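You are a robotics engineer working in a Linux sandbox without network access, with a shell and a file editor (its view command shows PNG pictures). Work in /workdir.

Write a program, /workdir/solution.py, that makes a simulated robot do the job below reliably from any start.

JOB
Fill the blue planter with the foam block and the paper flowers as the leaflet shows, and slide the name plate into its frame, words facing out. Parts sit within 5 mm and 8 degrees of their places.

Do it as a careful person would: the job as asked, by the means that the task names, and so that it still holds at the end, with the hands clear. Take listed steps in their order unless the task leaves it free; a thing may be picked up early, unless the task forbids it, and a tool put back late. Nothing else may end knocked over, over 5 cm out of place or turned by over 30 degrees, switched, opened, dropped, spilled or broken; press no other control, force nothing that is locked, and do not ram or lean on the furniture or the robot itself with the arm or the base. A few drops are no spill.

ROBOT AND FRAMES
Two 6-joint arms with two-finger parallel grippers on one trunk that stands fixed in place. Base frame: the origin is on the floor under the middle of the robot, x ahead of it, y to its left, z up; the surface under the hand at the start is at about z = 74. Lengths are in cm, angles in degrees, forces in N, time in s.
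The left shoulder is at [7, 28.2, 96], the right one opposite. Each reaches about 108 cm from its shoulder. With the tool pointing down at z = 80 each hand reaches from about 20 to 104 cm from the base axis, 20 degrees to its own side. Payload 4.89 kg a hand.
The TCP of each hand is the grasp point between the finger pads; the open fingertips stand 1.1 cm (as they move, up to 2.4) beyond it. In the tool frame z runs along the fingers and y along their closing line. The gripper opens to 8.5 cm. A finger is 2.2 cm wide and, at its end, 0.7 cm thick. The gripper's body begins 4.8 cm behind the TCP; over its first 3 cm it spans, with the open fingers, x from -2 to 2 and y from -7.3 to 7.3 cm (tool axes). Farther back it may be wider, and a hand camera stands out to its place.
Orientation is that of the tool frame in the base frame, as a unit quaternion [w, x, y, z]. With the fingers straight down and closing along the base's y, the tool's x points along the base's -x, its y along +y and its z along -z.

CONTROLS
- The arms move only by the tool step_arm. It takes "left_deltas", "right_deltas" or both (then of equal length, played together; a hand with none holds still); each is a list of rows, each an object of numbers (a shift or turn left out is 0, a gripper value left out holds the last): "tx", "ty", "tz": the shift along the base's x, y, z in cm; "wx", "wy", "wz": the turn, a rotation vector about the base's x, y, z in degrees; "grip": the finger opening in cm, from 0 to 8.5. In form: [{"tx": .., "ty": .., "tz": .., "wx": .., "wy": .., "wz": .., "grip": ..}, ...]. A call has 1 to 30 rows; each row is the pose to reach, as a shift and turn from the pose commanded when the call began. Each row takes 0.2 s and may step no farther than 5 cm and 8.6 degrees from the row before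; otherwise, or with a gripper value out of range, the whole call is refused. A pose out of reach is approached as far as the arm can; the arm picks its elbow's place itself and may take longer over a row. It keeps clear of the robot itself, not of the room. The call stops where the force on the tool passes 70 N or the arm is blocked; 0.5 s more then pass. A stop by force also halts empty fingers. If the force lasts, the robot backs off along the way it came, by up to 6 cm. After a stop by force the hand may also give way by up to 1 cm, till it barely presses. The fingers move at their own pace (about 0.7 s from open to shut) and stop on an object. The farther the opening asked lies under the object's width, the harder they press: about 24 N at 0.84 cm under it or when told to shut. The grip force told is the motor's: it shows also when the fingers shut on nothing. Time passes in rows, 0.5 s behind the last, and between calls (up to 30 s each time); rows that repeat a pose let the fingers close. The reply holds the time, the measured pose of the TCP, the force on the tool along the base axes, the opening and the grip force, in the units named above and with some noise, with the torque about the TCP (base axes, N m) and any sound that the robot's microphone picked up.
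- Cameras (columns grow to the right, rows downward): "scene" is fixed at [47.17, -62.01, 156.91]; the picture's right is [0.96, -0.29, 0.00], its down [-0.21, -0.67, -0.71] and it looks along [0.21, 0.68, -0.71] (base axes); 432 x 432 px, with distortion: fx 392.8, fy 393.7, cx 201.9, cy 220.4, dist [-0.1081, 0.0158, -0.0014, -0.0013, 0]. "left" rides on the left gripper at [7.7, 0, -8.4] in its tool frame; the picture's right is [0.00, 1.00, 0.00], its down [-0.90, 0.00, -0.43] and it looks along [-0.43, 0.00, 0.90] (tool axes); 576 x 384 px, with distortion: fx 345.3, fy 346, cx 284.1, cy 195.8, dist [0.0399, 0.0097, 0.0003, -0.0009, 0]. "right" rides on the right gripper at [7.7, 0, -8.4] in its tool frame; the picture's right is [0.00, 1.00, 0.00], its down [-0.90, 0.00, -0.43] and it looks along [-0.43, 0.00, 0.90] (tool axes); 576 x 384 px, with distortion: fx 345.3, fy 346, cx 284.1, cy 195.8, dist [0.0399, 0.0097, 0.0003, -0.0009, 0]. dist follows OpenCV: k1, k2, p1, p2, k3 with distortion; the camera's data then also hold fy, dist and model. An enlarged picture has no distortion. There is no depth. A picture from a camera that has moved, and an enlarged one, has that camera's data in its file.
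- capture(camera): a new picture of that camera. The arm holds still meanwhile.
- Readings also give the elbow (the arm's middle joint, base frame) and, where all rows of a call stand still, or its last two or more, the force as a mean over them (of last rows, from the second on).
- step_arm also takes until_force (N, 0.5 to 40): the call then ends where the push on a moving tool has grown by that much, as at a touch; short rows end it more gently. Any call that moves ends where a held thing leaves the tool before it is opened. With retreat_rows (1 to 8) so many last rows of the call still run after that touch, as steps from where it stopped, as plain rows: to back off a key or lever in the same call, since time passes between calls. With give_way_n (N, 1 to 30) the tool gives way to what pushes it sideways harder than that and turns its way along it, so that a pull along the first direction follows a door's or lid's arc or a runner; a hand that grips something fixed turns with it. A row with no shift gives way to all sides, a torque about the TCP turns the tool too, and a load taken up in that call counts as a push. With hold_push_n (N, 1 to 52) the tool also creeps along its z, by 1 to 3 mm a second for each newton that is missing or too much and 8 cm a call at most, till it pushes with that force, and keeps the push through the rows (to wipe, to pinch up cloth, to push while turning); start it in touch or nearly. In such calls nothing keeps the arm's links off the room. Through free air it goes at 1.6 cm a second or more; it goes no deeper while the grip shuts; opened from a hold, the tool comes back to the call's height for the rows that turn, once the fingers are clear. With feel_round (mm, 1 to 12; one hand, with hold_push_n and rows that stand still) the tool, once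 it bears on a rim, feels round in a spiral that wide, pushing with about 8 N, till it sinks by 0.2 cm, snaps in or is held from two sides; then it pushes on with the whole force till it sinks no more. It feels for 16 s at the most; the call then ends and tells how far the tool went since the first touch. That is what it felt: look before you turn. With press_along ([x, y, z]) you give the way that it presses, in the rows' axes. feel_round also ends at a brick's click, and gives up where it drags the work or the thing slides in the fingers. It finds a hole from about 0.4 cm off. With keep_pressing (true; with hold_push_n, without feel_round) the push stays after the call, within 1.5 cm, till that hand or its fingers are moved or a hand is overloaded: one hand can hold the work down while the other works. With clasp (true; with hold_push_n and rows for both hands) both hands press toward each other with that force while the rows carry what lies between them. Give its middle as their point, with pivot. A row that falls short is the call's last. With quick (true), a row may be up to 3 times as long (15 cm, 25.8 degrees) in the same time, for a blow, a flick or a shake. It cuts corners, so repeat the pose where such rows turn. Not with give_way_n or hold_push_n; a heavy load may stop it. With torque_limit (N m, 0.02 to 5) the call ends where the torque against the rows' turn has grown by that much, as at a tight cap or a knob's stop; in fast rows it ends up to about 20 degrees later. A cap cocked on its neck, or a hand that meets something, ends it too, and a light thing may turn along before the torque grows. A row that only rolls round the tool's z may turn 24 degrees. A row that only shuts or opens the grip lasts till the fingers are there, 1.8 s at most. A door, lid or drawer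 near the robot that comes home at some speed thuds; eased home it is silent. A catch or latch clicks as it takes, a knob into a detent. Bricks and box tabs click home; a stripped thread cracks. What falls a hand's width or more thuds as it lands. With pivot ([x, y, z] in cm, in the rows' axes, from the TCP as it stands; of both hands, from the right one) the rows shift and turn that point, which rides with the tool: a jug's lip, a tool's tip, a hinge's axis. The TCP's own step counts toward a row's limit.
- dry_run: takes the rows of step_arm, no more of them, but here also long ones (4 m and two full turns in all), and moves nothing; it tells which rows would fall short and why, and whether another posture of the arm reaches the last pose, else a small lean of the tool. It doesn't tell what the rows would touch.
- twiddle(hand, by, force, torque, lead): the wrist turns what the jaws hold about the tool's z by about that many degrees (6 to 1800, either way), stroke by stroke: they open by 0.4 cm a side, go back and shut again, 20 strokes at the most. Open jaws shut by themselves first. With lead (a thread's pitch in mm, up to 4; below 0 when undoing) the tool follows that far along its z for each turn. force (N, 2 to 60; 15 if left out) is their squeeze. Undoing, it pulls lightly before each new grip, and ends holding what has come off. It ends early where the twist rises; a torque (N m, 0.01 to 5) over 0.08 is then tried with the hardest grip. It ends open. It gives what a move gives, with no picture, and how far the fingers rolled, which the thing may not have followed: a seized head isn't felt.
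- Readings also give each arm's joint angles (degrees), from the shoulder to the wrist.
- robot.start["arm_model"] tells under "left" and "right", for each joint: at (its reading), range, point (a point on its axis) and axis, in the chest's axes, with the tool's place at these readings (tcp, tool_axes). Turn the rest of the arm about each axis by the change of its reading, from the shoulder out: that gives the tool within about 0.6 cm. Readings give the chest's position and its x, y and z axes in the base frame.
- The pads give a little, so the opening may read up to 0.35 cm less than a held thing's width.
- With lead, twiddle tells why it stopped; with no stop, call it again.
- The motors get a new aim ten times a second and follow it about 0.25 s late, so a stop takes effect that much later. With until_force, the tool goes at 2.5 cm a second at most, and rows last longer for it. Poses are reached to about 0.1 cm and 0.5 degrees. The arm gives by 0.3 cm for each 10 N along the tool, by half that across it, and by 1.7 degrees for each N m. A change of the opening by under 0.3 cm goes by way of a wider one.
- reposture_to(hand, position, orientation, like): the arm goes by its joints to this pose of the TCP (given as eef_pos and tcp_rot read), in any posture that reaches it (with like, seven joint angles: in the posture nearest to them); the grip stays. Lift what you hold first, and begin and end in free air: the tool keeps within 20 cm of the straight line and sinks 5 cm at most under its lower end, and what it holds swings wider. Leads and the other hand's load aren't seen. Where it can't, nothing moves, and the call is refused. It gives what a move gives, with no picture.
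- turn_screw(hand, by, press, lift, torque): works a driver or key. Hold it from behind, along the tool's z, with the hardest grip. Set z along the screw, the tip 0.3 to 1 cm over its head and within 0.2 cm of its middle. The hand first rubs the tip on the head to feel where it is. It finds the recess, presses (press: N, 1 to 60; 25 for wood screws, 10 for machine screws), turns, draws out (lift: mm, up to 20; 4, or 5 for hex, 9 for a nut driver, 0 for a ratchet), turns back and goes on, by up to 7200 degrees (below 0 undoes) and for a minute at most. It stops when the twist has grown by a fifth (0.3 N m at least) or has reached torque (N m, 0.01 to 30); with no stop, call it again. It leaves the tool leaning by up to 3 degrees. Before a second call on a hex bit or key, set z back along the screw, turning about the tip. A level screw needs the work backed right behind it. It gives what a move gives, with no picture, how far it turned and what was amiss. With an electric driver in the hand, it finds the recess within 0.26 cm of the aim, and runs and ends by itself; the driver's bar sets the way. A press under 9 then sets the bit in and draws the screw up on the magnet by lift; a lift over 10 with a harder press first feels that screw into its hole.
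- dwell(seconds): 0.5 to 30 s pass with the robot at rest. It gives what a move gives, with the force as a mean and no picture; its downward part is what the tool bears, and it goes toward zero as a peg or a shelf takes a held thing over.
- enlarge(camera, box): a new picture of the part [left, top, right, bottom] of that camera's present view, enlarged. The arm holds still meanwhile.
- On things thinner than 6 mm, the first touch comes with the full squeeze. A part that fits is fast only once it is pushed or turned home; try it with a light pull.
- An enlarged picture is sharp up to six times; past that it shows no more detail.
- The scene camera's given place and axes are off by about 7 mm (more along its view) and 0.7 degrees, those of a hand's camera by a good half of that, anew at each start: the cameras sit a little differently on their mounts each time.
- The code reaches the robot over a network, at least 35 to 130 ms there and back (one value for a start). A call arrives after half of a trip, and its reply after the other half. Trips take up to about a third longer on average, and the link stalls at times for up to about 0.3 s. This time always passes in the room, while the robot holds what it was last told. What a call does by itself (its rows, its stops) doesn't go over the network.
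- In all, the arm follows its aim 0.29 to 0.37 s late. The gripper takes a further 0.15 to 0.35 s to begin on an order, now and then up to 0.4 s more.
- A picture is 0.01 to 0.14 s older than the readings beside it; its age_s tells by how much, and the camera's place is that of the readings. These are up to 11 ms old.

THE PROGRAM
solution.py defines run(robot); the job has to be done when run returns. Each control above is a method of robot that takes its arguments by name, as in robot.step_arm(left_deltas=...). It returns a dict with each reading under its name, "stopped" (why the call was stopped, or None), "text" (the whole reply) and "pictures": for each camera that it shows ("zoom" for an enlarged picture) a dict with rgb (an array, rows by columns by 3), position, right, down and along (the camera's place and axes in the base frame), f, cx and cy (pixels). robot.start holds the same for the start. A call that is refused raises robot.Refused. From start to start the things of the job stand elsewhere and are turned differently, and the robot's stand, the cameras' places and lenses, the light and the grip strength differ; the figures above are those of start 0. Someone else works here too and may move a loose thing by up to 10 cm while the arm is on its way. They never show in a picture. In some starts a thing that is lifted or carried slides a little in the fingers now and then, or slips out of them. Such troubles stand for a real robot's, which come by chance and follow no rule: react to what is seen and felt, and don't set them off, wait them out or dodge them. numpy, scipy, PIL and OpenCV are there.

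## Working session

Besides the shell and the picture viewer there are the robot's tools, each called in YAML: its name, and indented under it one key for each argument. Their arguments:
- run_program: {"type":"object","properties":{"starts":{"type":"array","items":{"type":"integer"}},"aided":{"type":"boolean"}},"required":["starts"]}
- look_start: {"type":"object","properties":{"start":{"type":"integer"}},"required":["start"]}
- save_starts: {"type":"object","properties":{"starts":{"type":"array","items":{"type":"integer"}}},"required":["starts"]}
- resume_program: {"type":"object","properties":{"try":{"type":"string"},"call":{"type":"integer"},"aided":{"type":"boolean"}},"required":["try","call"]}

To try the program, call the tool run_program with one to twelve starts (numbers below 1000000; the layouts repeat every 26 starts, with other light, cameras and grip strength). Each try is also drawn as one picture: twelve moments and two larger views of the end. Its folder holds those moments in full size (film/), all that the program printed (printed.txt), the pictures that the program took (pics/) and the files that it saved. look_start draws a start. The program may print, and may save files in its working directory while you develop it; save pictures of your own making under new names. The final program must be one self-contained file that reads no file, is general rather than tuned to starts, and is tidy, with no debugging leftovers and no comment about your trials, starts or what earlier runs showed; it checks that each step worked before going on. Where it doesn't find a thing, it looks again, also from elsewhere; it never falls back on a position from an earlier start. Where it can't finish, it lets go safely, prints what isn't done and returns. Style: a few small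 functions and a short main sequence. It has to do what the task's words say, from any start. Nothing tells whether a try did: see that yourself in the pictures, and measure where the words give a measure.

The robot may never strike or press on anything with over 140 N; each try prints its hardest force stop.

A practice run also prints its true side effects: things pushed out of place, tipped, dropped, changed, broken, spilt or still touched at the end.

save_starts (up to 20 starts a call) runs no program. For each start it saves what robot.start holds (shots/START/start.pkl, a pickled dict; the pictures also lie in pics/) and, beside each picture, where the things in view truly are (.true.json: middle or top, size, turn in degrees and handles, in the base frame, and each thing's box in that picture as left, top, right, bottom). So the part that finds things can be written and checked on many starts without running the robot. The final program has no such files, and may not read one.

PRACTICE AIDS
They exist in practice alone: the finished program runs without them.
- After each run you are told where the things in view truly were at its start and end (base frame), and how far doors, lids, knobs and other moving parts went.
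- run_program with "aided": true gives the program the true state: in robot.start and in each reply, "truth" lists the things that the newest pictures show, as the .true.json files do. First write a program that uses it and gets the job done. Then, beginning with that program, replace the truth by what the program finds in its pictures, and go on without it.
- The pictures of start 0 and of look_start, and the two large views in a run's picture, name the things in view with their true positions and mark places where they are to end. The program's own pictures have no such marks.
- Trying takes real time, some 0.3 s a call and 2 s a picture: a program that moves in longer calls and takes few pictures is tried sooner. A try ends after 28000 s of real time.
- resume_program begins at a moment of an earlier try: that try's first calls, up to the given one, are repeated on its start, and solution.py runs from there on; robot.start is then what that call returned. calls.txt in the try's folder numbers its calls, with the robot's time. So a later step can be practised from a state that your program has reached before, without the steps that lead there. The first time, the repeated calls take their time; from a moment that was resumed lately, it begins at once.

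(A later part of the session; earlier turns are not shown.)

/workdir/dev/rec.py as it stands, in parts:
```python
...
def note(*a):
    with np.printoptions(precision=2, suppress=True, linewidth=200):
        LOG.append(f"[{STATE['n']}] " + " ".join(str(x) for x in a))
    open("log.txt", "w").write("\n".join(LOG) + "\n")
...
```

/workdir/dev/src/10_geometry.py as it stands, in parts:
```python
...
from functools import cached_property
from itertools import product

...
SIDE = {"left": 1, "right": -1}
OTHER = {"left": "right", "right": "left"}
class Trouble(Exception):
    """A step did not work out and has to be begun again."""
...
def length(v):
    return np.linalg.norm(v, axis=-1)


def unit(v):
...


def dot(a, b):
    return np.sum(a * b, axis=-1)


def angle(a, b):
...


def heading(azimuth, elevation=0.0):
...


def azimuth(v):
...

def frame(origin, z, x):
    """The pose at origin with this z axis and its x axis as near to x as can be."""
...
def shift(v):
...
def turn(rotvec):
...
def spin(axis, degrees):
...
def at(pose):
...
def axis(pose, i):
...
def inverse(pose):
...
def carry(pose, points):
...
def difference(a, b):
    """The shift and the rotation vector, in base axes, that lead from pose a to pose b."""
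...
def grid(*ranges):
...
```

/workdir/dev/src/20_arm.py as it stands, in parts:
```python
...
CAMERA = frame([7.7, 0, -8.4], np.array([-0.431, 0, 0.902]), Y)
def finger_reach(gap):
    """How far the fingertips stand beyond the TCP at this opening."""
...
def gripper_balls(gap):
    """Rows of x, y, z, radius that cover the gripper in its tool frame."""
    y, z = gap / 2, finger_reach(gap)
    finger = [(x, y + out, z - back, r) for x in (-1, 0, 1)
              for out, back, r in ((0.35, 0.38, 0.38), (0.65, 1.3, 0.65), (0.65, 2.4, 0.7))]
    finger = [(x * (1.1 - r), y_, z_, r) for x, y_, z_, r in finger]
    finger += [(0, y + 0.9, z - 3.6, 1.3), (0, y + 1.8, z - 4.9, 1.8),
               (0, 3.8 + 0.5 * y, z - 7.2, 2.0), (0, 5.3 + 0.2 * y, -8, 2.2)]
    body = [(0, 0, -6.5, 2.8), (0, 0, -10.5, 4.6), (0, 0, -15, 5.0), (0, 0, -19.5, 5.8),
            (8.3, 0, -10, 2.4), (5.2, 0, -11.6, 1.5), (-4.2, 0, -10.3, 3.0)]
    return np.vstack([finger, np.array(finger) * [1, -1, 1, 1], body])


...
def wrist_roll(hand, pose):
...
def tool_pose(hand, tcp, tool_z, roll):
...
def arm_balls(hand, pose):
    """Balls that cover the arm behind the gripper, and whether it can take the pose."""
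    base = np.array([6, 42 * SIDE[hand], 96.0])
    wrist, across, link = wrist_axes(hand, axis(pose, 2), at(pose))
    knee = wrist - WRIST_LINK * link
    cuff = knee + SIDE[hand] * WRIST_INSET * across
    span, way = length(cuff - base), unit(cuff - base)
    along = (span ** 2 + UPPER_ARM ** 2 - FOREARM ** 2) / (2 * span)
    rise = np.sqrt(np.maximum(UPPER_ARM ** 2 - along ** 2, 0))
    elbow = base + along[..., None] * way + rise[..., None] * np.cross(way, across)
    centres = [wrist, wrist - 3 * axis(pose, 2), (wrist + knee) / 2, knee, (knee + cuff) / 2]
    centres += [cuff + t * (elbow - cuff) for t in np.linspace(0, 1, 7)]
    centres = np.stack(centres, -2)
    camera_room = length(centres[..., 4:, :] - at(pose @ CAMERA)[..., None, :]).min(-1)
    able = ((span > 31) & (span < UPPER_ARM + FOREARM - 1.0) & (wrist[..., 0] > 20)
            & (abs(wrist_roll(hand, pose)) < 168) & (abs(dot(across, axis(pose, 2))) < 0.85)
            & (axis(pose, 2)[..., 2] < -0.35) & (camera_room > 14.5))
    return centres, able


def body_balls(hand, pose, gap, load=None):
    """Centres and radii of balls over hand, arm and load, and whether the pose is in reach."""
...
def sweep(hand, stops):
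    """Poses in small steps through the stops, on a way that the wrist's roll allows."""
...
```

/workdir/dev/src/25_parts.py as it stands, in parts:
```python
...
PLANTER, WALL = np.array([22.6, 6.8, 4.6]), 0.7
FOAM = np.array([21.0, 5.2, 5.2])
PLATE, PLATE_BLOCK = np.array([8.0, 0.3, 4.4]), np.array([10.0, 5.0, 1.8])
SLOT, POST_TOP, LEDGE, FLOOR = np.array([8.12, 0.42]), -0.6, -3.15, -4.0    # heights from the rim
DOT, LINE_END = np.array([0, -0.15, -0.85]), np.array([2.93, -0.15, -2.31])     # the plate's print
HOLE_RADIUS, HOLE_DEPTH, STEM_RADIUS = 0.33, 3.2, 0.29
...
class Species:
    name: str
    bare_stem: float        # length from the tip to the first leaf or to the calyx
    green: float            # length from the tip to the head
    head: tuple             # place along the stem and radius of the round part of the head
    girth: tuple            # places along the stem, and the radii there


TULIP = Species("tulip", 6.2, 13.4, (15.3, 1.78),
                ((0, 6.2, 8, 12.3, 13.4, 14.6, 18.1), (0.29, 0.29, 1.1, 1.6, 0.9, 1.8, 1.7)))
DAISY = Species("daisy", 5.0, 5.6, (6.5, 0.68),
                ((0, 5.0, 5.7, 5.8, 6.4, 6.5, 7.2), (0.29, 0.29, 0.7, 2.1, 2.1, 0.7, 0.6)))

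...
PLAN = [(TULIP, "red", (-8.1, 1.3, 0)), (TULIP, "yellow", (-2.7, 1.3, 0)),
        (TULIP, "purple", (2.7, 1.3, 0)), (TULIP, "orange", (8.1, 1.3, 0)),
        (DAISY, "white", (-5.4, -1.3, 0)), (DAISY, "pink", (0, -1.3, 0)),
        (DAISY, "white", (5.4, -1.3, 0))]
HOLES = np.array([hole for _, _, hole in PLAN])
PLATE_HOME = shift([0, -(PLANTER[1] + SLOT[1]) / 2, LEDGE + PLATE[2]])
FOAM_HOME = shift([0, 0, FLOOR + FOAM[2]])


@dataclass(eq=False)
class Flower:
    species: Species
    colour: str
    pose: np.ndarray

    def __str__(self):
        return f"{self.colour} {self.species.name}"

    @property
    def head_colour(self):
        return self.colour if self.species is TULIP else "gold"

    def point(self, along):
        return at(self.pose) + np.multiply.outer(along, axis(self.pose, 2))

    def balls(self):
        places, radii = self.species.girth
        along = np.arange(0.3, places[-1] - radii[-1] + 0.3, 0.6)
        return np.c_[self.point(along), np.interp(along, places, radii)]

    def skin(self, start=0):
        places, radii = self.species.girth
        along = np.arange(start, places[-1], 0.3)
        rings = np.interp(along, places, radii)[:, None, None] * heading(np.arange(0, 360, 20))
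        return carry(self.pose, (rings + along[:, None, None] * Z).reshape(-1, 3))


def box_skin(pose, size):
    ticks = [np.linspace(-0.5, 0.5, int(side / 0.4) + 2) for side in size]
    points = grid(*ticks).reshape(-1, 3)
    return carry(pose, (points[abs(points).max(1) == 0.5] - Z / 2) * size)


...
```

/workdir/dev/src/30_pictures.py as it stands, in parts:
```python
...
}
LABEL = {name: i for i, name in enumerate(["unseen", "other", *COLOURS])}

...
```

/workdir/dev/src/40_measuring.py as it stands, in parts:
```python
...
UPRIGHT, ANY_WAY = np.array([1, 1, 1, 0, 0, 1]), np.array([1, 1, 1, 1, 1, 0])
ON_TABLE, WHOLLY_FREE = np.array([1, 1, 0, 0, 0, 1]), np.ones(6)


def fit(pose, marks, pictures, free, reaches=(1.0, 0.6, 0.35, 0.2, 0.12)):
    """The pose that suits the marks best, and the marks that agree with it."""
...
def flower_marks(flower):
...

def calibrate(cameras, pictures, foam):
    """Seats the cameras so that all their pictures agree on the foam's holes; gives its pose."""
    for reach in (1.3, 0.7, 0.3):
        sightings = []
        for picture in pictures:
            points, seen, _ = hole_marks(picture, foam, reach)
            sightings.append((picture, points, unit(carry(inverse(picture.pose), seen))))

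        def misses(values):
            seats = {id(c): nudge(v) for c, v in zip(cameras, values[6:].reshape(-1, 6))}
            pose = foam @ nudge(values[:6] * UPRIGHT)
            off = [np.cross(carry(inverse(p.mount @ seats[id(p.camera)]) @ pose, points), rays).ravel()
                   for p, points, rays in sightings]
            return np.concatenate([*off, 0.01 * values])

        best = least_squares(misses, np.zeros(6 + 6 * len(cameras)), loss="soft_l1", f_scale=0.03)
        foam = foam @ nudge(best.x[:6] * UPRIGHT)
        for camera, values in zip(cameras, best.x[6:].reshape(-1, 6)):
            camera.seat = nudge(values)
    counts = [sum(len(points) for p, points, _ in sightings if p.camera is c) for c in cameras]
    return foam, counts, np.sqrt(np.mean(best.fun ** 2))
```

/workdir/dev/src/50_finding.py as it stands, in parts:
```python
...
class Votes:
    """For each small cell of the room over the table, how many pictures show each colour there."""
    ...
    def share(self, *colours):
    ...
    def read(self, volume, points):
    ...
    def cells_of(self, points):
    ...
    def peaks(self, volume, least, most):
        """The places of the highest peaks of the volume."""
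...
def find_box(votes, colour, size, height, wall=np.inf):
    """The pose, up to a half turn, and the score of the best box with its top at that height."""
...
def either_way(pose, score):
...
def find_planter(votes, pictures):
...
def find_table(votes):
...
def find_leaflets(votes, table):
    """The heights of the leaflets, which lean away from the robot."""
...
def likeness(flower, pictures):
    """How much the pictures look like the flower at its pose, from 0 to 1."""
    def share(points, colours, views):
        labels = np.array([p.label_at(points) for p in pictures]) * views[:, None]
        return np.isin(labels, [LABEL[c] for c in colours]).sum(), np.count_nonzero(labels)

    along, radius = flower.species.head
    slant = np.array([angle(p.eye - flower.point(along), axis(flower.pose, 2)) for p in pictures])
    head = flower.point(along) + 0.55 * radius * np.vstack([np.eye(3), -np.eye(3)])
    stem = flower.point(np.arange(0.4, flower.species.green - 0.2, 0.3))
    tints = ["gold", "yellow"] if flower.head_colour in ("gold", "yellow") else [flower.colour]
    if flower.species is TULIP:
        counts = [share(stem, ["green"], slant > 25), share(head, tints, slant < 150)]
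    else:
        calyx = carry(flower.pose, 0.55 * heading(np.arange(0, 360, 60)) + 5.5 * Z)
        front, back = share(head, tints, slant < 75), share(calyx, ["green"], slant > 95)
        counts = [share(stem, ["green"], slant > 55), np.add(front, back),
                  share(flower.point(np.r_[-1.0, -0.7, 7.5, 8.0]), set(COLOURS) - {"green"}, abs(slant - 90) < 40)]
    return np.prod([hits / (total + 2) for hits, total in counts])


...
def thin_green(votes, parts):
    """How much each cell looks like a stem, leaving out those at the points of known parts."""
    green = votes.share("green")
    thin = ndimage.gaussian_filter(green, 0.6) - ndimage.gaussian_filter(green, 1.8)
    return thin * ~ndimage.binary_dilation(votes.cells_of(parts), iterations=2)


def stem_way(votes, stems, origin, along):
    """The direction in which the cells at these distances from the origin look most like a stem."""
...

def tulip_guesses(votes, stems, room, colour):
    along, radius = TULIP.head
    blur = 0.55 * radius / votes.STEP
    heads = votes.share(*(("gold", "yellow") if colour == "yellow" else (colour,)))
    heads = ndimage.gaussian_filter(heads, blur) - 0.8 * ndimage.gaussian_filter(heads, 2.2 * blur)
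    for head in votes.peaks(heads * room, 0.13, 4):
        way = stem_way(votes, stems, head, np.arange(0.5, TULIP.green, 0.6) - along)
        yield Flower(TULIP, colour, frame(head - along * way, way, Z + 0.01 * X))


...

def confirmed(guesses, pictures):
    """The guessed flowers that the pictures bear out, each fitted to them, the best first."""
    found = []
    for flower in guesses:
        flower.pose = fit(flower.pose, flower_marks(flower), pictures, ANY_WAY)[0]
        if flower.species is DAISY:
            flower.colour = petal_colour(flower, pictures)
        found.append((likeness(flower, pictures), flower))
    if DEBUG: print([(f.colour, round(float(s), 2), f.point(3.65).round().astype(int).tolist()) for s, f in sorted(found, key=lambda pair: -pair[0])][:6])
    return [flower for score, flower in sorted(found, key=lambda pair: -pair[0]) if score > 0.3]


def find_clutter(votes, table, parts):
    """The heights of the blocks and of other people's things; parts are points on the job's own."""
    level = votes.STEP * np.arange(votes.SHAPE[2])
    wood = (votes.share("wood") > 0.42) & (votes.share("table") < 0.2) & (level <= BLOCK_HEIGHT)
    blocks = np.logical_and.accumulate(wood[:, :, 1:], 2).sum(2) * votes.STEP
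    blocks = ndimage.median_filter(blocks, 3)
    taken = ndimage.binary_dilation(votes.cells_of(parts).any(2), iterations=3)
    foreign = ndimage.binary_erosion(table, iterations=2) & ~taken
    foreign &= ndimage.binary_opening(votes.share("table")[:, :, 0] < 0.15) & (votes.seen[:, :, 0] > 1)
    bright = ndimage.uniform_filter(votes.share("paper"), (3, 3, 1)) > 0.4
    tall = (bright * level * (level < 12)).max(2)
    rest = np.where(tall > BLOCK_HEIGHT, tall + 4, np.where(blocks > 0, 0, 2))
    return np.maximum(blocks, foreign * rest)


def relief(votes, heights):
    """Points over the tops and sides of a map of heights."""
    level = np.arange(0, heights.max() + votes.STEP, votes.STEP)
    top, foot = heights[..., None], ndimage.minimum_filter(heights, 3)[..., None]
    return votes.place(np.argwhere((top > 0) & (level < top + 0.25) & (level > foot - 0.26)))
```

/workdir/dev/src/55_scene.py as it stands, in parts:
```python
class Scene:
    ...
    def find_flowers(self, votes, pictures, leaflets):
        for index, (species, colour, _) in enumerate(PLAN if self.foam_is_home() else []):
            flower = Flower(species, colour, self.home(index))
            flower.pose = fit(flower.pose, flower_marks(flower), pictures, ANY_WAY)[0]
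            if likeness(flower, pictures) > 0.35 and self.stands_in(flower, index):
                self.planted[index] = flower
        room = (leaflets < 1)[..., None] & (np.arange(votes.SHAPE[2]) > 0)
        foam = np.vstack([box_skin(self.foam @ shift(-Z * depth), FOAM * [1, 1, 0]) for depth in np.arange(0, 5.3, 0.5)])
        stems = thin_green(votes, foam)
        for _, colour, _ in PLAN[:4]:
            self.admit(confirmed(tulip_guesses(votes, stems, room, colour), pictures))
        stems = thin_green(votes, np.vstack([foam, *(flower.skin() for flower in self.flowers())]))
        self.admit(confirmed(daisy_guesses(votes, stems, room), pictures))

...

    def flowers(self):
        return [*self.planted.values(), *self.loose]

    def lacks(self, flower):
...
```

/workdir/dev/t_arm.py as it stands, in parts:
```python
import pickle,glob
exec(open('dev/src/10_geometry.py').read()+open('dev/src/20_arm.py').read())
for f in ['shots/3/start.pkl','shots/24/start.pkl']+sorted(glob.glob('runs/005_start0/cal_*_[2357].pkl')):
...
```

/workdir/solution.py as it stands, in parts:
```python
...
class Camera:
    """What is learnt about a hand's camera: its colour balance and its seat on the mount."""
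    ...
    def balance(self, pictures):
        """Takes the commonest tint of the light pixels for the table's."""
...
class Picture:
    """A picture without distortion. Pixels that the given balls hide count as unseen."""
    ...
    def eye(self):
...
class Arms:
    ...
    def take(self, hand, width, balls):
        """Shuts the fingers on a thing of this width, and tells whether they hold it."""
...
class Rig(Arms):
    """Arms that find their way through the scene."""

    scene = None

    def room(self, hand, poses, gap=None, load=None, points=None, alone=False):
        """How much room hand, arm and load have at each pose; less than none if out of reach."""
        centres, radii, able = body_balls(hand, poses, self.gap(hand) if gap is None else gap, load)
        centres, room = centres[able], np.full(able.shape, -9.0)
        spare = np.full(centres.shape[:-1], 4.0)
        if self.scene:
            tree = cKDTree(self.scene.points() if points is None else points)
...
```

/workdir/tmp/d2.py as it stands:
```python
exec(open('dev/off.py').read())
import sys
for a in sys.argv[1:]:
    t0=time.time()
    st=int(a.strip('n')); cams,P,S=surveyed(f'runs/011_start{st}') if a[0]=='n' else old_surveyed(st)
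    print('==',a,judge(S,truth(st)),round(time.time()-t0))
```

```bash
cd /workdir && python3 - <<'E'
s=open('dev/src/50_finding.py').read()
a=s.index('def tulip_guesses('); b=s.index('def confirmed(')
s=s[:a]+'''def guesses_from_heads(votes, stems, room, species, colour):
    along, radius = species.head
    blur = 0.55 * radius / votes.STEP
    heads = votes.share(*(YELLOWS if colour in YELLOWS else [colour]))
    heads = ndimage.gaussian_filter(heads, blur) - 0.8 * ndimage.gaussian_filter(heads, 2.2 * blur)
    for head in votes.peaks(heads * room, 0.13, 4 if species is TULIP else 10):
        way = stem_way(votes, stems, head, np.arange(0.5, species.green, 0.6) - along)
        yield Flower(species, colour, frame(head - along * way, way, Z + 0.01 * X))


def guesses_from_stems(votes, stems, room):
    """Daisies along short green sticks: the petals hide a daisy's middle from many sides."""
    ticks = np.arange(-7, 7, 0.2)
    for seed in votes.peaks(stems * room, 0.1, 14):
        way = stem_way(votes, stems, seed, np.arange(-2.5, 2.6, 0.5))
        profile = votes.read(stems, seed + np.outer(ticks, way))
        middle = seed + way * ticks[ndimage.uniform_filter1d(profile, 29, mode="constant").argmax()]
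        way = way if way[2] > 0 else -way
        yield Flower(DAISY, "gold", frame(middle - way * DAISY.green / 2, way, Z + 0.01 * X))


'''+s[b:]
s=s.replace('''tints = ["gold", "yellow"] if flower.head_colour in ("gold", "yellow") else [flower.colour]''','''tints = YELLOWS if flower.head_colour in YELLOWS else [flower.colour]''')
s=s.replace("votes.cells_of(parts), iterations=2)","votes.cells_of(parts), iterations=3)")
open('dev/src/50_finding.py','w').write(s)
s=open('dev/src/30_pictures.py').read()
s=s.replace('''LABEL = {name''','''YELLOWS = ["gold", "yellow"]
LABEL = {name''')
open('dev/src/30_pictures.py','w').write(s)
s=open('dev/src/55_scene.py').read()
a=s.index('        room = (leaflets'); b=s.index('    def flowers(self)')
s=s[:a]+'''        level = votes.STEP * np.arange(votes.SHAPE[2])
        room = (leaflets < 1)[..., None] & (level > 0)
        foam = box_skin(self.foam, FOAM)
        stems = thin_green(votes, foam)
        for _, colour, _ in PLAN[:4]:
            self.admit(confirmed(guesses_from_heads(votes, stems, room, TULIP, colour), pictures))
        room &= level < 11
        stems = thin_green(votes, np.vstack([foam, *(flower.skin() for flower in self.flowers())]))
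        self.admit(confirmed([*guesses_from_heads(votes, stems, room, DAISY, "gold"),
                              *guesses_from_stems(votes, stems, room)], pictures))

    def admit(self, flowers):
        for flower in flowers:
            stem = flower.point(np.linspace(0, flower.species.green, 8))
            apart = all(cKDTree(other.balls()[:, :3]).query(stem)[0].mean() > 1.5 for other in self.flowers())
            if apart and self.lacks(flower):
                self.loose.append(flower)

'''+s[b:]
open('dev/src/55_scene.py','w').write(s)
E
(python3 tmp/d2.py n25 n22 n21 n15 0 1 2 5 > tmp/o1.txt 2>&1 &  python3 tmp/d2.py 6 9 10 12 13 14 17 19 > tmp/o2.txt 2>&1; wait); cat tmp/o1.txt tmp/o2.txt | grep -E "==|white|Error|line" | cut -c1-230
```

```text
[('white', 0.72, [70, -32, 75]), ('white', 0.72, [70, -32, 75]), ('white', 0.57, [99, -26, 75]), ('pink', 0.56, [89, -6, 75]), ('pink', 0.54, [89, -6, 75]), ('white', 0.08, [57, 15, 75])]
== n25 ['rt 0.17', 'yt 0.19', 'pt 0.26', 'ot 0.06', 'wd 0.19', 'pd 0.07', 'wd 0.13'] 9
[('white', 0.79, [99, -19, 75]), ('white', 0.79, [99, -19, 75]), ('pink', 0.77, [64, -21, 75]), ('pink', 0.77, [64, -21, 75]), ('white', 0.53, [80, -27, 75]), ('white', 0.53, [80, -27, 75])]
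== n22 ['rt 0.26', 'yt 0.11', 'pt 0.18', 'ot 0.05', 'wd 0.26', 'pd 0.12', 'wd 0.28'] 9
[('pink', 0.78, [65, -28, 75]), ('pink', 0.78, [65, -28, 75]), ('white', 0.68, [101, -27, 75]), ('white', 0.68, [101, -27, 75]), ('white', 0.67, [91, -21, 75]), ('white', 0.67, [91, -21, 75])]
== n21 ['rt 0.21', 'yt 0.11', 'pt 0.36', 'ot 0.32', 'wd 0.14', 'pd 0.18', 'wd 0.17'] 9
[('white', 0.81, [74, 5, 75]), ('white', 0.81, [74, 5, 75]), ('white', 0.59, [76, -26, 75]), ('white', 0.59, [76, -26, 75]), ('pink', 0.49, [77, -40, 75]), ('pink', 0.47, [77, -40, 75])]
== n15 ['rt 0.24', 'yt 0.13', 'pt 0.25', 'ot 0.21', 'wd 0.18', 'pd 0.08', 'wd 0.06'] 8
[('white', 0.78, [80, -33, 75]), ('white', 0.78, [80, -33, 75]), ('white', 0.66, [86, -25, 75]), ('pink', 0.55, [60, -27, 75]), ('pink', 0.54, [60, -27, 75]), ('white', 0.12, [87, 20, 75])]
== 0 ['rt 0.25', 'yt 0.15', 'pt 0.17', 'ot 0.23', 'wd 0.13', 'pd 0.12', 'wd 0.20'] 9
[('white', 0.85, [75, -1, 76]), ('white', 0.85, [75, -1, 76]), ('pink', 0.78, [73, -15, 76]), ('pink', 0.78, [73, -15, 76]), ('white', 0.77, [75, -39, 76]), ('white', 0.77, [75, -39, 76])]
== 1 ['rt 0.98', 'yt 0.88', 'pt 0.89', 'ot 0.90', 'wd 0.94', 'pd 0.97', 'wd 0.92'] 8
[('white', 0.65, [53, -43, 75]), ('pink', 0.63, [84, -38, 75]), ('pink', 0.63, [84, -38, 75]), ('white', 0.62, [53, -43, 75]), ('white', 0.62, [53, -43, 75]), ('white', 0.45, [83, -49, 75])]
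== 2 ['rt 0.36', 'yt 0.22', 'pt 0.36', 'ot 0.16', 'wd 0.22', 'pd 0.14', 'wd 0.15'] 8
[('pink', 0.79, [92, -44, 75]), ('pink', 0.79, [92, -44, 75]), ('white', 0.78, [88, -17, 75]), ('white', 0.75, [88, -17, 75]), ('white', 0.69, [70, -43, 75]), ('white', 0.66, [70, -43, 75])]
== 5 ['rt 0.20', 'yt 0.15', 'pt 0.10', 'ot 0.24', 'wd 0.16', 'pd 0.26', 'wd 0.18'] 8
[('white', 0.78, [86, -40, 77]), ('white', 0.78, [86, -40, 77]), ('white', 0.69, [85, -21, 77]), ('white', 0.69, [85, -21, 77]), ('pink', 0.68, [66, -44, 77]), ('pink', 0.68, [66, -44, 77])]
== 6 ['rt 1.86', 'yt 2.10', 'pt 2.01', 'ot 2.16', 'wd 1.90', 'pd 2.01', 'wd 1.93'] 8
[('white', 0.8, [48, -35, 73]), ('white', 0.8, [48, -35, 73]), ('pink', 0.73, [60, -49, 73]), ('pink', 0.73, [60, -49, 73]), ('white', 0.71, [57, -10, 73]), ('white', 0.71, [57, -10, 73])]
== 9 ['rt 2.68', 'yt 2.62', 'pt 2.70', 'ot 2.72', 'wd 2.59', 'pd 2.64', 'wd 2.56'] 8
[('white', 0.85, [59, -25, 72]), ('white', 0.83, [59, -25, 72]), ('white', 0.74, [65, 5, 72]), ('white', 0.74, [65, 5, 72]), ('pink', 0.53, [87, -26, 72]), ('pink', 0.51, [87, -26, 72])]
== 10 ['rt 2.83', 'yt 3.00', 'pt 2.96', 'ot 2.93', 'wd 2.89', 'pd 2.74', 'wd 2.88'] 9
[('white', 0.78, [59, -39, 73]), ('white', 0.77, [59, -39, 73]), ('white', 0.77, [59, -39, 73]), ('pink', 0.75, [86, -29, 73]), ('pink', 0.75, [86, -29, 73]), ('white', 0.62, [81, -37, 73])]
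== 12 ['rt 2.21', 'yt 2.10', 'pt 2.23', 'ot 2.20', 'wd 2.15', 'pd 2.15', 'wd 2.16'] 8
[('pink', 0.78, [65, -43, 75]), ('pink', 0.78, [65, -43, 75]), ('white', 0.69, [83, -16, 75]), ('white', 0.67, [83, -16, 75]), ('white', 0.56, [95, -30, 75]), ('white', 0.56, [95, -30, 75])]
== 13 ['rt 0.43', 'yt 0.65', 'pt 0.60', 'ot 0.59', 'wd 0.57', 'pd 0.48', 'wd 0.56'] 8
[('white', 0.77, [65, -43, 74]), ('white', 0.77, [65, -43, 74]), ('white', 0.72, [78, -29, 74]), ('white', 0.7, [78, -29, 74]), ('pink', 0.57, [58, -16, 74]), ('pink', 0.57, [58, -16, 74])]
== 14 ['rt 0.88', 'yt 0.68', 'pt 1.03', 'ot 0.86', 'wd 0.71', 'pd 0.73', 'wd 0.74'] 8
[('white', 0.84, [85, 3, 74]), ('white', 0.84, [85, 3, 74]), ('pink', 0.71, [85, -18, 74]), ('pink', 0.71, [85, -18, 74]), ('white', 0.66, [65, -40, 74]), ('white', 0.66, [65, -40, 74])]
== 17 ['rt 1.26', 'yt 1.20', 'pt 1.35', 'ot 1.39', 'wd 1.23', 'pd 1.22', 'wd 1.27'] 8
[('white', 0.76, [63, -47, 78]), ('white', 0.76, [63, -47, 78]), ('pink', 0.56, [74, -22, 78]), ('pink', 0.56, [74, -22, 78]), ('white', 0.16, [99, -6, 82]), ('white', 0.07, [84, -49, 78])]
== 19 ['rt 2.92', 'yt 3.09', 'pt 2.83', 'ot 2.98', 'wd 20.43', 'pd 2.93', 'wd 2.90'] 8
```

```bash
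cd /workdir && cp -r dev/src dev/src_v1 && python3 - <<'E'
import re
def sub(f,a,b,cnt=1):
    s=open(f).read(); assert a in s,(f,a); open(f,'w').write(s.replace(a,b))
def cut(f,a,b,new):
    s=open(f).read(); i=s.index(a); j=s.index(b,i) if b else len(s); open(f,'w').write(s[:i]+new+s[j:])
# arm
sub('dev/src/20_arm.py','''    finger = [(x, y + out, z - back, r) for x in (-1, 0, 1)
              for out, back, r in ((0.35, 0.38, 0.38), (0.65, 1.3, 0.65), (0.65, 2.4, 0.7))]
    finger = [(x * (1.1 - r), y_, z_, r) for x, y_, z_, r in finger]
''','''    finger = [(x * (1.1 - r), y + out, z - back, r) for x in (-1, 0, 1)
              for out, back, r in ((0.35, 0.38, 0.38), (0.65, 1.3, 0.65), (0.65, 2.4, 0.7))]
    finger += [(x, y + out, z, 0) for x in (-1.1, 1.1) for out in (0, 0.7)]
''')
sub('dev/src/20_arm.py',"abs(dot(across, axis(pose, 2))) < 0.85","abs(dot(across, axis(pose, 2))) < 0.75")
# parts
cut('dev/src/25_parts.py','def box_skin(',None,'''@dataclass(eq=False)
class Box:
    name: str
    size: np.ndarray
    pose: np.ndarray

    def __str__(self):
        return self.name

    def balls(self):
        radius = max(self.size[1] / 2, 0.7)
        ticks = [np.linspace(-1, 1, int(side / radius) + 1) * max(side / 2 - 0.85 * radius, 0)
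                 for side in self.size]
        centres = np.unique(grid(*ticks).reshape(-1, 3), axis=0) - Z * self.size[2] / 2
        return np.c_[carry(self.pose, centres), np.full(len(centres), radius)]

    def skin(self):
        points = grid(*(np.linspace(-0.5, 0.5, int(side / 0.4) + 2) for side in self.size)).reshape(-1, 3)
        return carry(self.pose, (points[abs(points).max(1) == 0.5] - Z / 2) * self.size)

    def outside(self, points):
        """How far the points lie outside the box, along each of its axes."""
        return np.maximum(abs(carry(inverse(self.pose), points) + Z * self.size[2] / 2) - self.size / 2, 0)


def moved(pose, balls):
    return np.c_[carry(pose, balls[:, :3]), balls[:, 3]]


def sits_at(pose, home, reach=0.35, twist=5):
    off, rotation = difference(home, pose)
    return length(off) < reach and length(rotation) < twist
''')
sub('dev/src/25_parts.py','''    girth: tuple            # places along the stem, and the radii there
''','''    girth: tuple            # places along the stem, and the radii there
    slope: float            # of the stem when the flower lies on the table
''')
sub('dev/src/25_parts.py',"0.9, 1.8, 1.7)))","0.9, 1.8, 1.7)), 6)")
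sub('dev/src/25_parts.py',"2.1, 0.7, 0.6)))","2.1, 0.7, 0.6)), 17)")
sub('dev/src/25_parts.py','''    def skin(self, start=0):
        places, radii = self.species.girth
        along = np.arange(start, places[-1], 0.3)''','''    def skin(self):
        places, radii = self.species.girth
        along = np.arange(0, places[-1], 0.3)''')
# measuring
sub('dev/src/40_measuring.py','''ON_TABLE, WHOLLY_FREE = np.array([1, 1, 0, 0, 0, 1]), np.ones(6)
''','''ON_TABLE, BETWEEN_PADS = np.array([1, 1, 0, 0, 0, 1]), np.array([1, 0, 1, 0, 1, 0])
SIDEWAYS = np.array([0, 1, 1, 1, 0, 0])
''')
sub('dev/src/40_measuring.py','''def calibrate(''','''def measure(part, pictures, free, reaches=(1.0, 0.6, 0.35, 0.2, 0.12)):
    """Corrects the part's pose by the pictures, and tells whether they show it there."""
    if isinstance(part, Flower):
        marks, enough = flower_marks(part), 14
    else:
        marks, enough = {"planter": (rim_marks, 40), "foam": (hole_marks, 2), "plate": (print_marks, 6)}[part.name]
    pose, agreeing = fit(part.pose, marks, pictures, free, reaches)
    note("measure", part, len(agreeing), "moved", np.r_[difference(np.eye(4), inverse(part.pose) @ pose)], "at", at(pose))
    if len(agreeing) >= enough:
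        part.pose = pose
    return len(agreeing) >= enough


def calibrate(''')
sub('dev/src/50_finding.py','''    if DEBUG: print([(f.colour, round(float(s), 2), f.point(3.65).round().astype(int).tolist()) for s, f in sorted(found, key=lambda pair: -pair[0])][:6])
''','')
E
cat > dev/src/55_scene.py <<'E'
class Scene:
    """Where everything is, as a set of pictures shows it."""

    def __init__(self, pictures, table):
        votes = Votes(pictures, table)
        top = find_table(votes)
        leaflets = find_leaflets(votes, top)
        self.table = table
        self.ground = votes.place(np.argwhere(ndimage.binary_erosion(top, iterations=4)[..., None]))
        self.planter = Box("planter", PLANTER, find_planter(votes, pictures))
        self.foam = Box("foam", FOAM, self.find_foam(votes, pictures))
        self.block = Box("block", PLATE_BLOCK, find_box(votes, "wood", PLATE_BLOCK, PLATE_BLOCK[2])[0])
        self.plate = Box("plate", PLATE, self.block.pose @ PLATE_IN_BLOCK)
        self.planted, self.loose, self.clutter = {}, [], np.empty((0, 3))
        self.find_flowers(votes, pictures, leaflets)
        heights = find_clutter(votes, top & (leaflets == 0), self.points())
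        clutter = relief(votes, np.maximum(leaflets, heights))
        self.clutter = clutter[length(self.block.outside(clutter)[:, :2]) > 1.2]

    def find_foam(self, votes, pictures):
        pose = find_foam(votes, pictures, FOAM[2])
        if length((at(pose) - at(self.planter.pose))[:2]) < 1.5:
            pose = pose @ shift(Z * (PLANTER[2] + FLOOR))
        return fit(pose, hole_marks, pictures, UPRIGHT, (1.0, 0.3))[0]

    def find_flowers(self, votes, pictures, leaflets):
        for index, (species, colour, _) in enumerate(PLAN if self.foam_is_home() else []):
            for flower in confirmed([Flower(species, colour, self.home(index))], pictures):
                if flower.colour == colour and self.height_in(flower, index) < HOLE_DEPTH:
                    self.planted[index] = flower
        level = votes.STEP * np.arange(votes.SHAPE[2])
        room = (leaflets < 1)[..., None] & (level > 0)
        stems = thin_green(votes, self.foam.skin())
        for _, colour, _ in PLAN[:4]:
            self.admit(confirmed(guesses_from_heads(votes, stems, room, TULIP, colour), pictures))
        room &= level < 11
        stems = thin_green(votes, np.vstack([part.skin() for part in (self.foam, *self.flowers())]))
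        self.admit(confirmed([*guesses_from_heads(votes, stems, room, DAISY, "gold"),
                              *guesses_from_stems(votes, stems, room)], pictures))

    def admit(self, flowers):
        for flower in flowers:
            stem = flower.point(np.linspace(0, flower.species.green, 8))
            apart = all(cKDTree(other.balls()[:, :3]).query(stem)[0].mean() > 1.5 for other in self.flowers())
            wanted = sum(colour == flower.colour for _, colour, _ in PLAN)
            if apart and sum(other.colour == flower.colour for other in self.flowers()) < wanted:
                self.loose.append(flower)

    def flowers(self):
        return [*self.planted.values(), *self.loose]

    def points(self, without=()):
        parts = [self.planter, self.foam, self.block, self.plate, *self.flowers()]
        return np.vstack([self.clutter, *(part.skin() for part in parts if part not in without)])

    def home(self, index):
        """The pose of the flower that stands in this hole, with its x axis toward the front."""
        return self.foam.pose @ shift(HOLES[index] - HOLE_DEPTH * Z) @ spin(Z, -90)

    def height_in(self, flower, index):
        """How far over the bottom of the hole the flower stands; infinite if not in the hole."""
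        tip = at(flower.pose) - at(self.home(index))
        return tip[2] if length(tip[:2]) < 0.5 and angle(axis(flower.pose, 2), Z) < 8 else np.inf

    def foam_is_home(self):
        return sits_at(self.foam.pose, self.planter.pose @ FOAM_HOME)

    def plate_is_home(self):
        return sits_at(self.plate.pose, self.planter.pose @ PLATE_HOME)

    def contents(self):
        """The parts that stand in the planter and move with it."""
        boxes = [box for box, home in ((self.foam, self.foam_is_home()), (self.plate, self.plate_is_home())) if home]
        return [*boxes, *self.planted.values()]

    def undone(self):
        steps = [("the name plate", self.plate_is_home()), ("the foam block", self.foam_is_home())]
        steps += [(f"a {colour} {species.name}", index in self.planted and self.height_in(self.planted[index], index) < 0.35)
                  for index, (species, colour, _) in enumerate(PLAN)]
        return [name for name, done in steps if not done]
E
python3 - <<'E'
s=open('/workdir/dev/src/25_parts.py').read()
s=s.replace("FOAM_HOME = shift","PLATE_IN_BLOCK = shift([0, 0, 0.7 + PLATE[2] - PLATE_BLOCK[2]])\nFOAM_HOME = shift")
open('/workdir/dev/src/25_parts.py','w').write(s)
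E
cat > dev/src/60_moving.py <<'E'
# ---------------------------------------------------------------- moving and looking

ROW_KEYS = ("tx", "ty", "tz", "wx", "wy", "wz")
WIDE_OPEN, HIGH = 8.5, 108.0


def parking(hand):
    return tool_pose(hand, [40, 48 * SIDE[hand], HIGH], -Z, 0)


def line(a, b, step):
    """Poses from a to b in a straight line."""
    way, twist = difference(a, b)
    t = np.linspace(0, 1, int(max(length(way) / step, length(twist) / min(8 * step, 5))) + 2)[1:, None]
    poses = turn(t * twist) @ a
    poses[:, :3, 3] = at(a) + t * way
    return poses


class Arms:
    """The robot's readings, its plain moves and its cameras."""

    def __init__(self, robot):
        self.robot, self.reading = robot, robot.start
        self.cameras = {hand: Camera() for hand in SIDE}
        self.aim = {hand: self.pose(hand) for hand in SIDE}
        self.held = {}      # for a hand that holds a part: that part

    def pose(self, hand):
        pose = shift(self.reading[f"{hand}_eef_pos"])
        pose[:3, :3] = Rotation.from_quat(np.roll(self.reading[f"{hand}_tcp_rot"], -1)).as_matrix()
        return pose

    def gap(self, hand):
        return self.reading[f"{hand}_finger_gap"]

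    def hold(self, hand):
        """The pose of the tool in the frame of the part that it holds."""
        return inverse(self.held[hand].pose) @ self.pose(hand)

    def load(self, hand):
        return moved(inverse(self.pose(hand)), self.held[hand].balls()) if hand in self.held else None

    def balls(self, hand, pose=None):
        pose = self.pose(hand) if pose is None else pose
        return np.column_stack(body_balls(hand, pose, self.gap(hand), self.load(hand))[:2])

    def step(self, hand, rows, **options):
        before = self.pose(hand)
        self.reading = self.robot.step_arm(**{f"{hand}_deltas": rows}, **options)
        if hand in self.held:
            self.held[hand].pose = self.pose(hand) @ inverse(before) @ self.held[hand].pose
            if "left the tool" in str(self.reading["stopped"]) or self.gap(hand) < 0.08:
                self.aim[hand] = self.pose(hand)
                raise Trouble(f"the {self.held.pop(hand)} slipped out of the fingers")

    def follow(self, hand, poses, **options):
        """Runs through the poses, and tells whether the hand got to the end."""
        poses = np.concatenate([poses, poses[-1:]])
        for part in np.array_split(poses, (len(poses) - 1) // 30 + 1):
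            rows = np.hstack(difference(self.aim[hand], part)).tolist()
            self.step(hand, [dict(zip(ROW_KEYS, row)) for row in rows], **options)
            miss, twist = difference(part[-1], self.pose(hand))
            if self.reading["stopped"] or length(miss) > 0.8 or length(twist) > 3:
                self.aim[hand] = self.pose(hand)
                return False
            self.aim[hand] = shift(0.25 * miss) @ part[-1]
        return True

    def slide(self, hand, goal, step=1.0, **options):
        return self.follow(hand, line(self.aim[hand], goal, step), **options)

    def grip(self, hand, opening):
        self.held.pop(hand, None)
        if abs(self.gap(hand) - opening) > 0.1:
            self.step(hand, [{"grip": float(opening)}] * 2)

    def picture(self, hand, points=None):
        """A new picture of the hand's camera, enlarged round the points if there are any."""
        if points is None:
            data = self.robot.capture(camera=hand)["pictures"][hand]
            return Picture(data, self.cameras[hand], moved(self.pose(hand), gripper_balls(self.gap(hand))))
        lens = self.robot.start["pictures"][hand]
        local = carry(inverse(self.pose(hand) @ CAMERA @ self.cameras[hand].seat), points)
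        depth = np.maximum(local[:, 2:], 3)
        pixels = lens["f"] * local[:, :2] / depth + [lens["cx"], lens["cy"]]
        whole = np.array(lens["rgb"].shape[1::-1])
        half = (np.ptp(pixels, axis=0) / 2 + 2.5 * lens["f"] / depth.min()) / whole
        half = np.clip(half.max(), 0.1, 0.5) * whole
        centre = np.clip((pixels.min(0) + pixels.max(0)) / 2, half, whole - half)
        box = np.r_[centre - half, centre + half].round().astype(int).tolist()
        return Picture(self.robot.enlarge(camera=hand, box=box)["pictures"]["zoom"], self.cameras[hand], [])


class Rig(Arms):
    """Arms that find their way through the scene."""

    scene = None

    def obstacles(self, without=()):
        return cKDTree(self.scene.points([*without, *self.held.values()]) if self.scene else np.zeros((1, 3)))

    def room(self, hand, poses, gap, obstacles, other, load=None):
        """How much room hand, arm and load have at each pose; less than none if out of reach.

        other holds balls over the other arm.
        """
        centres, radii, able = body_balls(hand, poses, gap, load)
        centres, room = centres[able], np.full(able.shape, -9.0)
        spare = centres[..., 2] - radii - (self.scene.table if self.scene else TABLE_GUESS) + 0.3
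        for i, radius in enumerate(1.1 * radii):
            near = obstacles.query(centres[:, i], distance_upper_bound=radius + 3)[0]
            spare[:, i] = np.minimum(spare[:, i], near - radius)
        for ball in other:
            spare = np.minimum(spare, length(centres - ball[:3]) - radii - ball[3] - 1)
        room[able] = np.minimum(spare.min(-1), 3)
        return room

    def routes(self, hand, goal):
        """Ways to the goal, the plain ones first."""
        def raised(pose, height):
            for blend in (0, 0.3, 0.6, 1):
                place = at(pose) + blend * 0.3 * (at(parking(hand)) - at(pose))
                stop = tool_pose(hand, [*place[:2], max(place[2], height)],
                                 axis(pose, 2) * (1 - blend) - Z * blend, wrist_roll(hand, pose))
                if arm_balls(hand, stop)[1]:
                    break
            return stop

        start = self.aim[hand]
        yield [start, goal]
        for height in (HIGH - 20, HIGH - 12, HIGH - 4, HIGH + 2):
            yield [start, raised(start, height), raised(goal, height), goal]
        random = np.random.default_rng(0)
        for _ in range(60):
            place = random.uniform([35, -30, HIGH - 15], [70, 50, HIGH + 8]) * [1, SIDE[hand], 1]
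            middle = tool_pose(hand, place, -Z, wrist_roll(hand, (start, goal)[random.integers(2)]))
            ends = [raised(pose @ shift(-Z * random.uniform(0, 8)), random.uniform(HIGH - 25, HIGH))
                    for pose in (start, goal)]
            yield [start, ends[0], middle, ends[1], goal]

    def way(self, hand, goal, other, tries):
        """Poses that lead to the goal through free air, or None."""
        obstacles = self.obstacles()
        for stops in islice(self.routes(hand, goal), tries):
            poses = np.concatenate([[self.aim[hand]], sweep(hand, stops)])
            room = self.room(hand, poses, self.gap(hand), obstacles, other, self.load(hand))
            enough = np.full(len(poses), 1.5)
            travelled = np.r_[0, np.cumsum(length(np.diff(at(poses), axis=0)))]
            for end, distance in ((room[0], travelled), (room[-1], travelled[-1] - travelled)):
                enough = np.minimum(enough, max(end, -1) - 0.15 + np.maximum(distance - 3, 0) * 0.2)
            if np.all(room[1:] >= enough[1:]) and room[-1] > -0.3:
                return np.concatenate([poses[1:], [goal]])

    def go(self, hand, goal, alone=False):
        """Brings the hand to the goal; the other hand makes way if it has to and is empty."""
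        other = OTHER[hand]
        stays = alone or other in self.held or self.is_parked(other)
        poses = self.way(hand, goal, self.balls(other), 65 if stays else 5)
        if poses is None and not stays:
            self.park(other)
            poses = self.way(hand, goal, self.balls(other), 65)
        if poses is None:
            raise Trouble(f"there is no free way for the {hand} arm")
        if not self.follow(hand, poses):
            raise Trouble(f"the {hand} arm was held up: {self.reading['stopped']}")

    def is_parked(self, hand):
        return length(at(self.pose(hand)) - at(parking(hand))) < 2

    def park(self, hand):
        if not self.is_parked(hand):
            self.go(hand, parking(hand), alone=True)

    def viewpoint(self, hand, targets, ways, distance, without, other):
        """The cost and pose for the hand to see the targets, as nearly as can be from one of the ways."""
        sides = heading(*grid(np.arange(0, 360, 10), np.arange(24, 90, 8)).reshape(-1, 2).T)
        cost = angle(sides[:, None], np.reshape(ways, (-1, 3))).min(1)
        sides, cost = sides[cost < 65], cost[cost < 65]
        eyes = (targets.min(0) + targets.max(0)) / 2 + distance * sides
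        sight = targets + np.linspace(0.05, 0.9, 30)[:, None, None, None] * (eyes[:, None] - targets)
        hidden = self.obstacles(without).query(sight, distance_upper_bound=0.6)[0] < 0.6
        if OTHER[hand] in self.held:
            for *centre, radius in zip(*body_balls(OTHER[hand], self.pose(OTHER[hand]), self.gap(OTHER[hand]))[:2]):
                hidden |= length(sight - centre[0]) < radius
        cost += 120 * hidden.any(0).mean(-1)
        poses = frame(eyes, -sides, X)[:, None] @ spin(Z, np.arange(0, 360, 30)) @ inverse(CAMERA)
        local = carry(inverse(poses @ CAMERA), targets)
        beyond = (abs(local[..., :2] / local[..., 2:] + [0, 0.08]) > [0.72, 0.42]).any(-1).mean(-1)
        cost = (cost[:, None] + 100 * beyond + 0.1 * angle(axis(poses, 2), -Z)
                + 0.04 * abs(wrist_roll(hand, poses) - wrist_roll(hand, self.aim[hand])))
        cost[self.room(hand, poses, WIDE_OPEN, self.obstacles(), other) < 2] = np.inf
        return cost.min(), poses.reshape(-1, 4, 4)[cost.argmin()]

    def face(self, targets, ways, distance=26, without=(), hands=SIDE, clear_of=None):
        """Brings the empty hand that sees the targets best to its viewpoint, and names it.

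        clear_of is a pose that the other hand is about to take.
        """
        views = {}
        for hand in (hand for hand in hands if hand not in self.held):
            other = OTHER[hand]
            stops = [self.pose(other) if other in self.held else parking(other)]
            balls = np.vstack([self.balls(other, pose) for pose in stops + [clear_of] * (clear_of is not None)])
            views[hand] = self.viewpoint(hand, targets, ways, distance, without, balls)
        hand = min(views, key=lambda h: views[h][0] + 0.2 * length(at(views[h][1]) - at(self.pose(h))))
        if views[hand][0] == np.inf:
            raise Trouble("there is no place to look from")
        self.grip(hand, WIDE_OPEN)
        self.go(hand, views[hand][1])
        return hand

    def look(self, targets, ways, distance=26, without=()):
        return self.picture(self.face(targets, ways, distance, without), targets)
E
sed -i 's/^from itertools import product/from itertools import islice, product/' dev/src/10_geometry.py
cat > dev/src/70_survey.py <<'E'
# ---------------------------------------------------------------- the survey

TABLE_GUESS = 74.0
# Where a hand looks from: x, y to its own side, the camera's side, and the tool's lean along x and y.
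LOOKOUTS = [(50, 34, 180, 0, 0), (50, 6, 180, 0.2, 0), (68, -4, 90, 0, -0.35),
            (72, 14, 270, 0, 0), (90, 22, 90, 0.45, 0), (78, 40, 90, 0, -0.1)]
PRINT = np.array([LINE_END, LINE_END * [-1, 1, 1], DOT])


def overview(rig, hand, offset):
    side, pictures = SIDE[hand], []
    rig.park(OTHER[hand])
    rig.grip(hand, WIDE_OPEN)
    for x, y, camera, lean_x, lean_y in LOOKOUTS:
        rig.go(hand, frame(offset + [x, side * y - 4, HIGH], np.array([lean_x, side * lean_y, -1]),
                           heading(side * camera)))
        pictures.append(rig.picture(hand))
    if rig.cameras[hand].gains is None:
        rig.cameras[hand].balance(pictures)
    return pictures


def first_survey(rig, pictures):
    """Calibrates the cameras on the foam's holes, from afar and then from close by."""
    cameras = list(rig.cameras.values())
    foam = find_foam(Votes(pictures, TABLE_GUESS), pictures, FOAM[2])
    foam = calibrate(cameras, pictures, foam)[0]
    rig.scene = Scene(pictures, at(foam)[2] - FOAM[2])
    for hand in ("right", "left"):
        for way, distance in ((heading(-120, 45), 28), (Z, 21), (heading(120, 45), 28)):
            pictures.append(rig.picture(rig.face(carry(foam, HOLES), way, distance, hands=[hand])))
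    foam, counts, error = calibrate(cameras, pictures, foam)
    note("calibrated", counts, round(error, 3), at(foam))
    if min(counts) < 30 or error > 0.03:
        raise Trouble("the cameras do not agree")
    rig.table = at(foam)[2] - FOAM[2]


def see_plate(rig, pose):
    """Looks for the plate's print round this pose, and tells whether it is there."""
    plate = rig.scene.plate
    guess = Box(plate.name, PLATE, pose)
    ways = heading(azimuth(-axis(pose, 1)) + np.array([-30, 30]), 40)
    pictures = [rig.look(carry(pose, PRINT), way, without=[plate]) for way in ways]
    found = measure(guess, pictures, UPRIGHT)
    if found:
        plate.pose = guess.pose
    return found


def survey(rig, number):
    """Looks over the whole table, each time from somewhat different places."""
    offset = 2.5 * heading(140 * number) * (number > 0)
    pictures = [picture for hand in SIDE for picture in overview(rig, hand, offset)]
    if rig.table is None:
        first_survey(rig, pictures)
    fitted = rig.scene.plate_is_home()
    scene = rig.scene = Scene(pictures, rig.table)
    note("scene", scene.table, "planter", at(scene.planter.pose), azimuth(axis(scene.planter.pose, 0)), "foam", at(scene.foam.pose),
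         [(str(f), f.point(9 if f.species is TULIP else 3.65)) for f in scene.loose], {i: round(scene.height_in(f, i), 2) for i, f in scene.planted.items()})
    if fitted:
        scene.plate.pose = scene.planter.pose @ PLATE_HOME
        see_plate(rig, scene.plate.pose)
E
sed -i 's/^    scene = None$/    scene = table = None/' dev/src/60_moving.py
cat > dev/src/80_handling.py <<'E'
# ---------------------------------------------------------------- picking up and putting down

APPROACH, LEAST_ROOM = 6.0, 0.42


@dataclass
class Move:
    """How a part is to be taken and where it is to be let go."""
    cost: float
    hand: str
    part: object
    start: np.ndarray       # the part's pose, or one that looks the same
    grasp: np.ndarray       # the tool's pose in the part's frame
    goal: np.ndarray
    width: float
    opening: float


def hand_costs(rig, hand, poses, opening, obstacles):
    """How awkward it is for the hand to come straight in to each of the poses."""
    way_in = poses[..., None, :, :] @ shift(-np.outer([0, 1.5, 3.5, APPROACH], Z))
    other = rig.balls(OTHER[hand], parking(OTHER[hand]))
    room = rig.room(hand, way_in, opening, obstacles, other).min(-1)
    across = np.maximum(-SIDE[hand] * at(poses)[..., 1], 0)
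    cost = 1.5 * np.maximum(1.5 - room, 0) + 0.04 * across + 0.002 * abs(wrist_roll(hand, poses))
    return np.where(room >= LEAST_ROOM, cost, np.inf)


def plan_move(rig, part, starts, grasps, goals, width, opening, grasp_costs=0, goal_costs=0):
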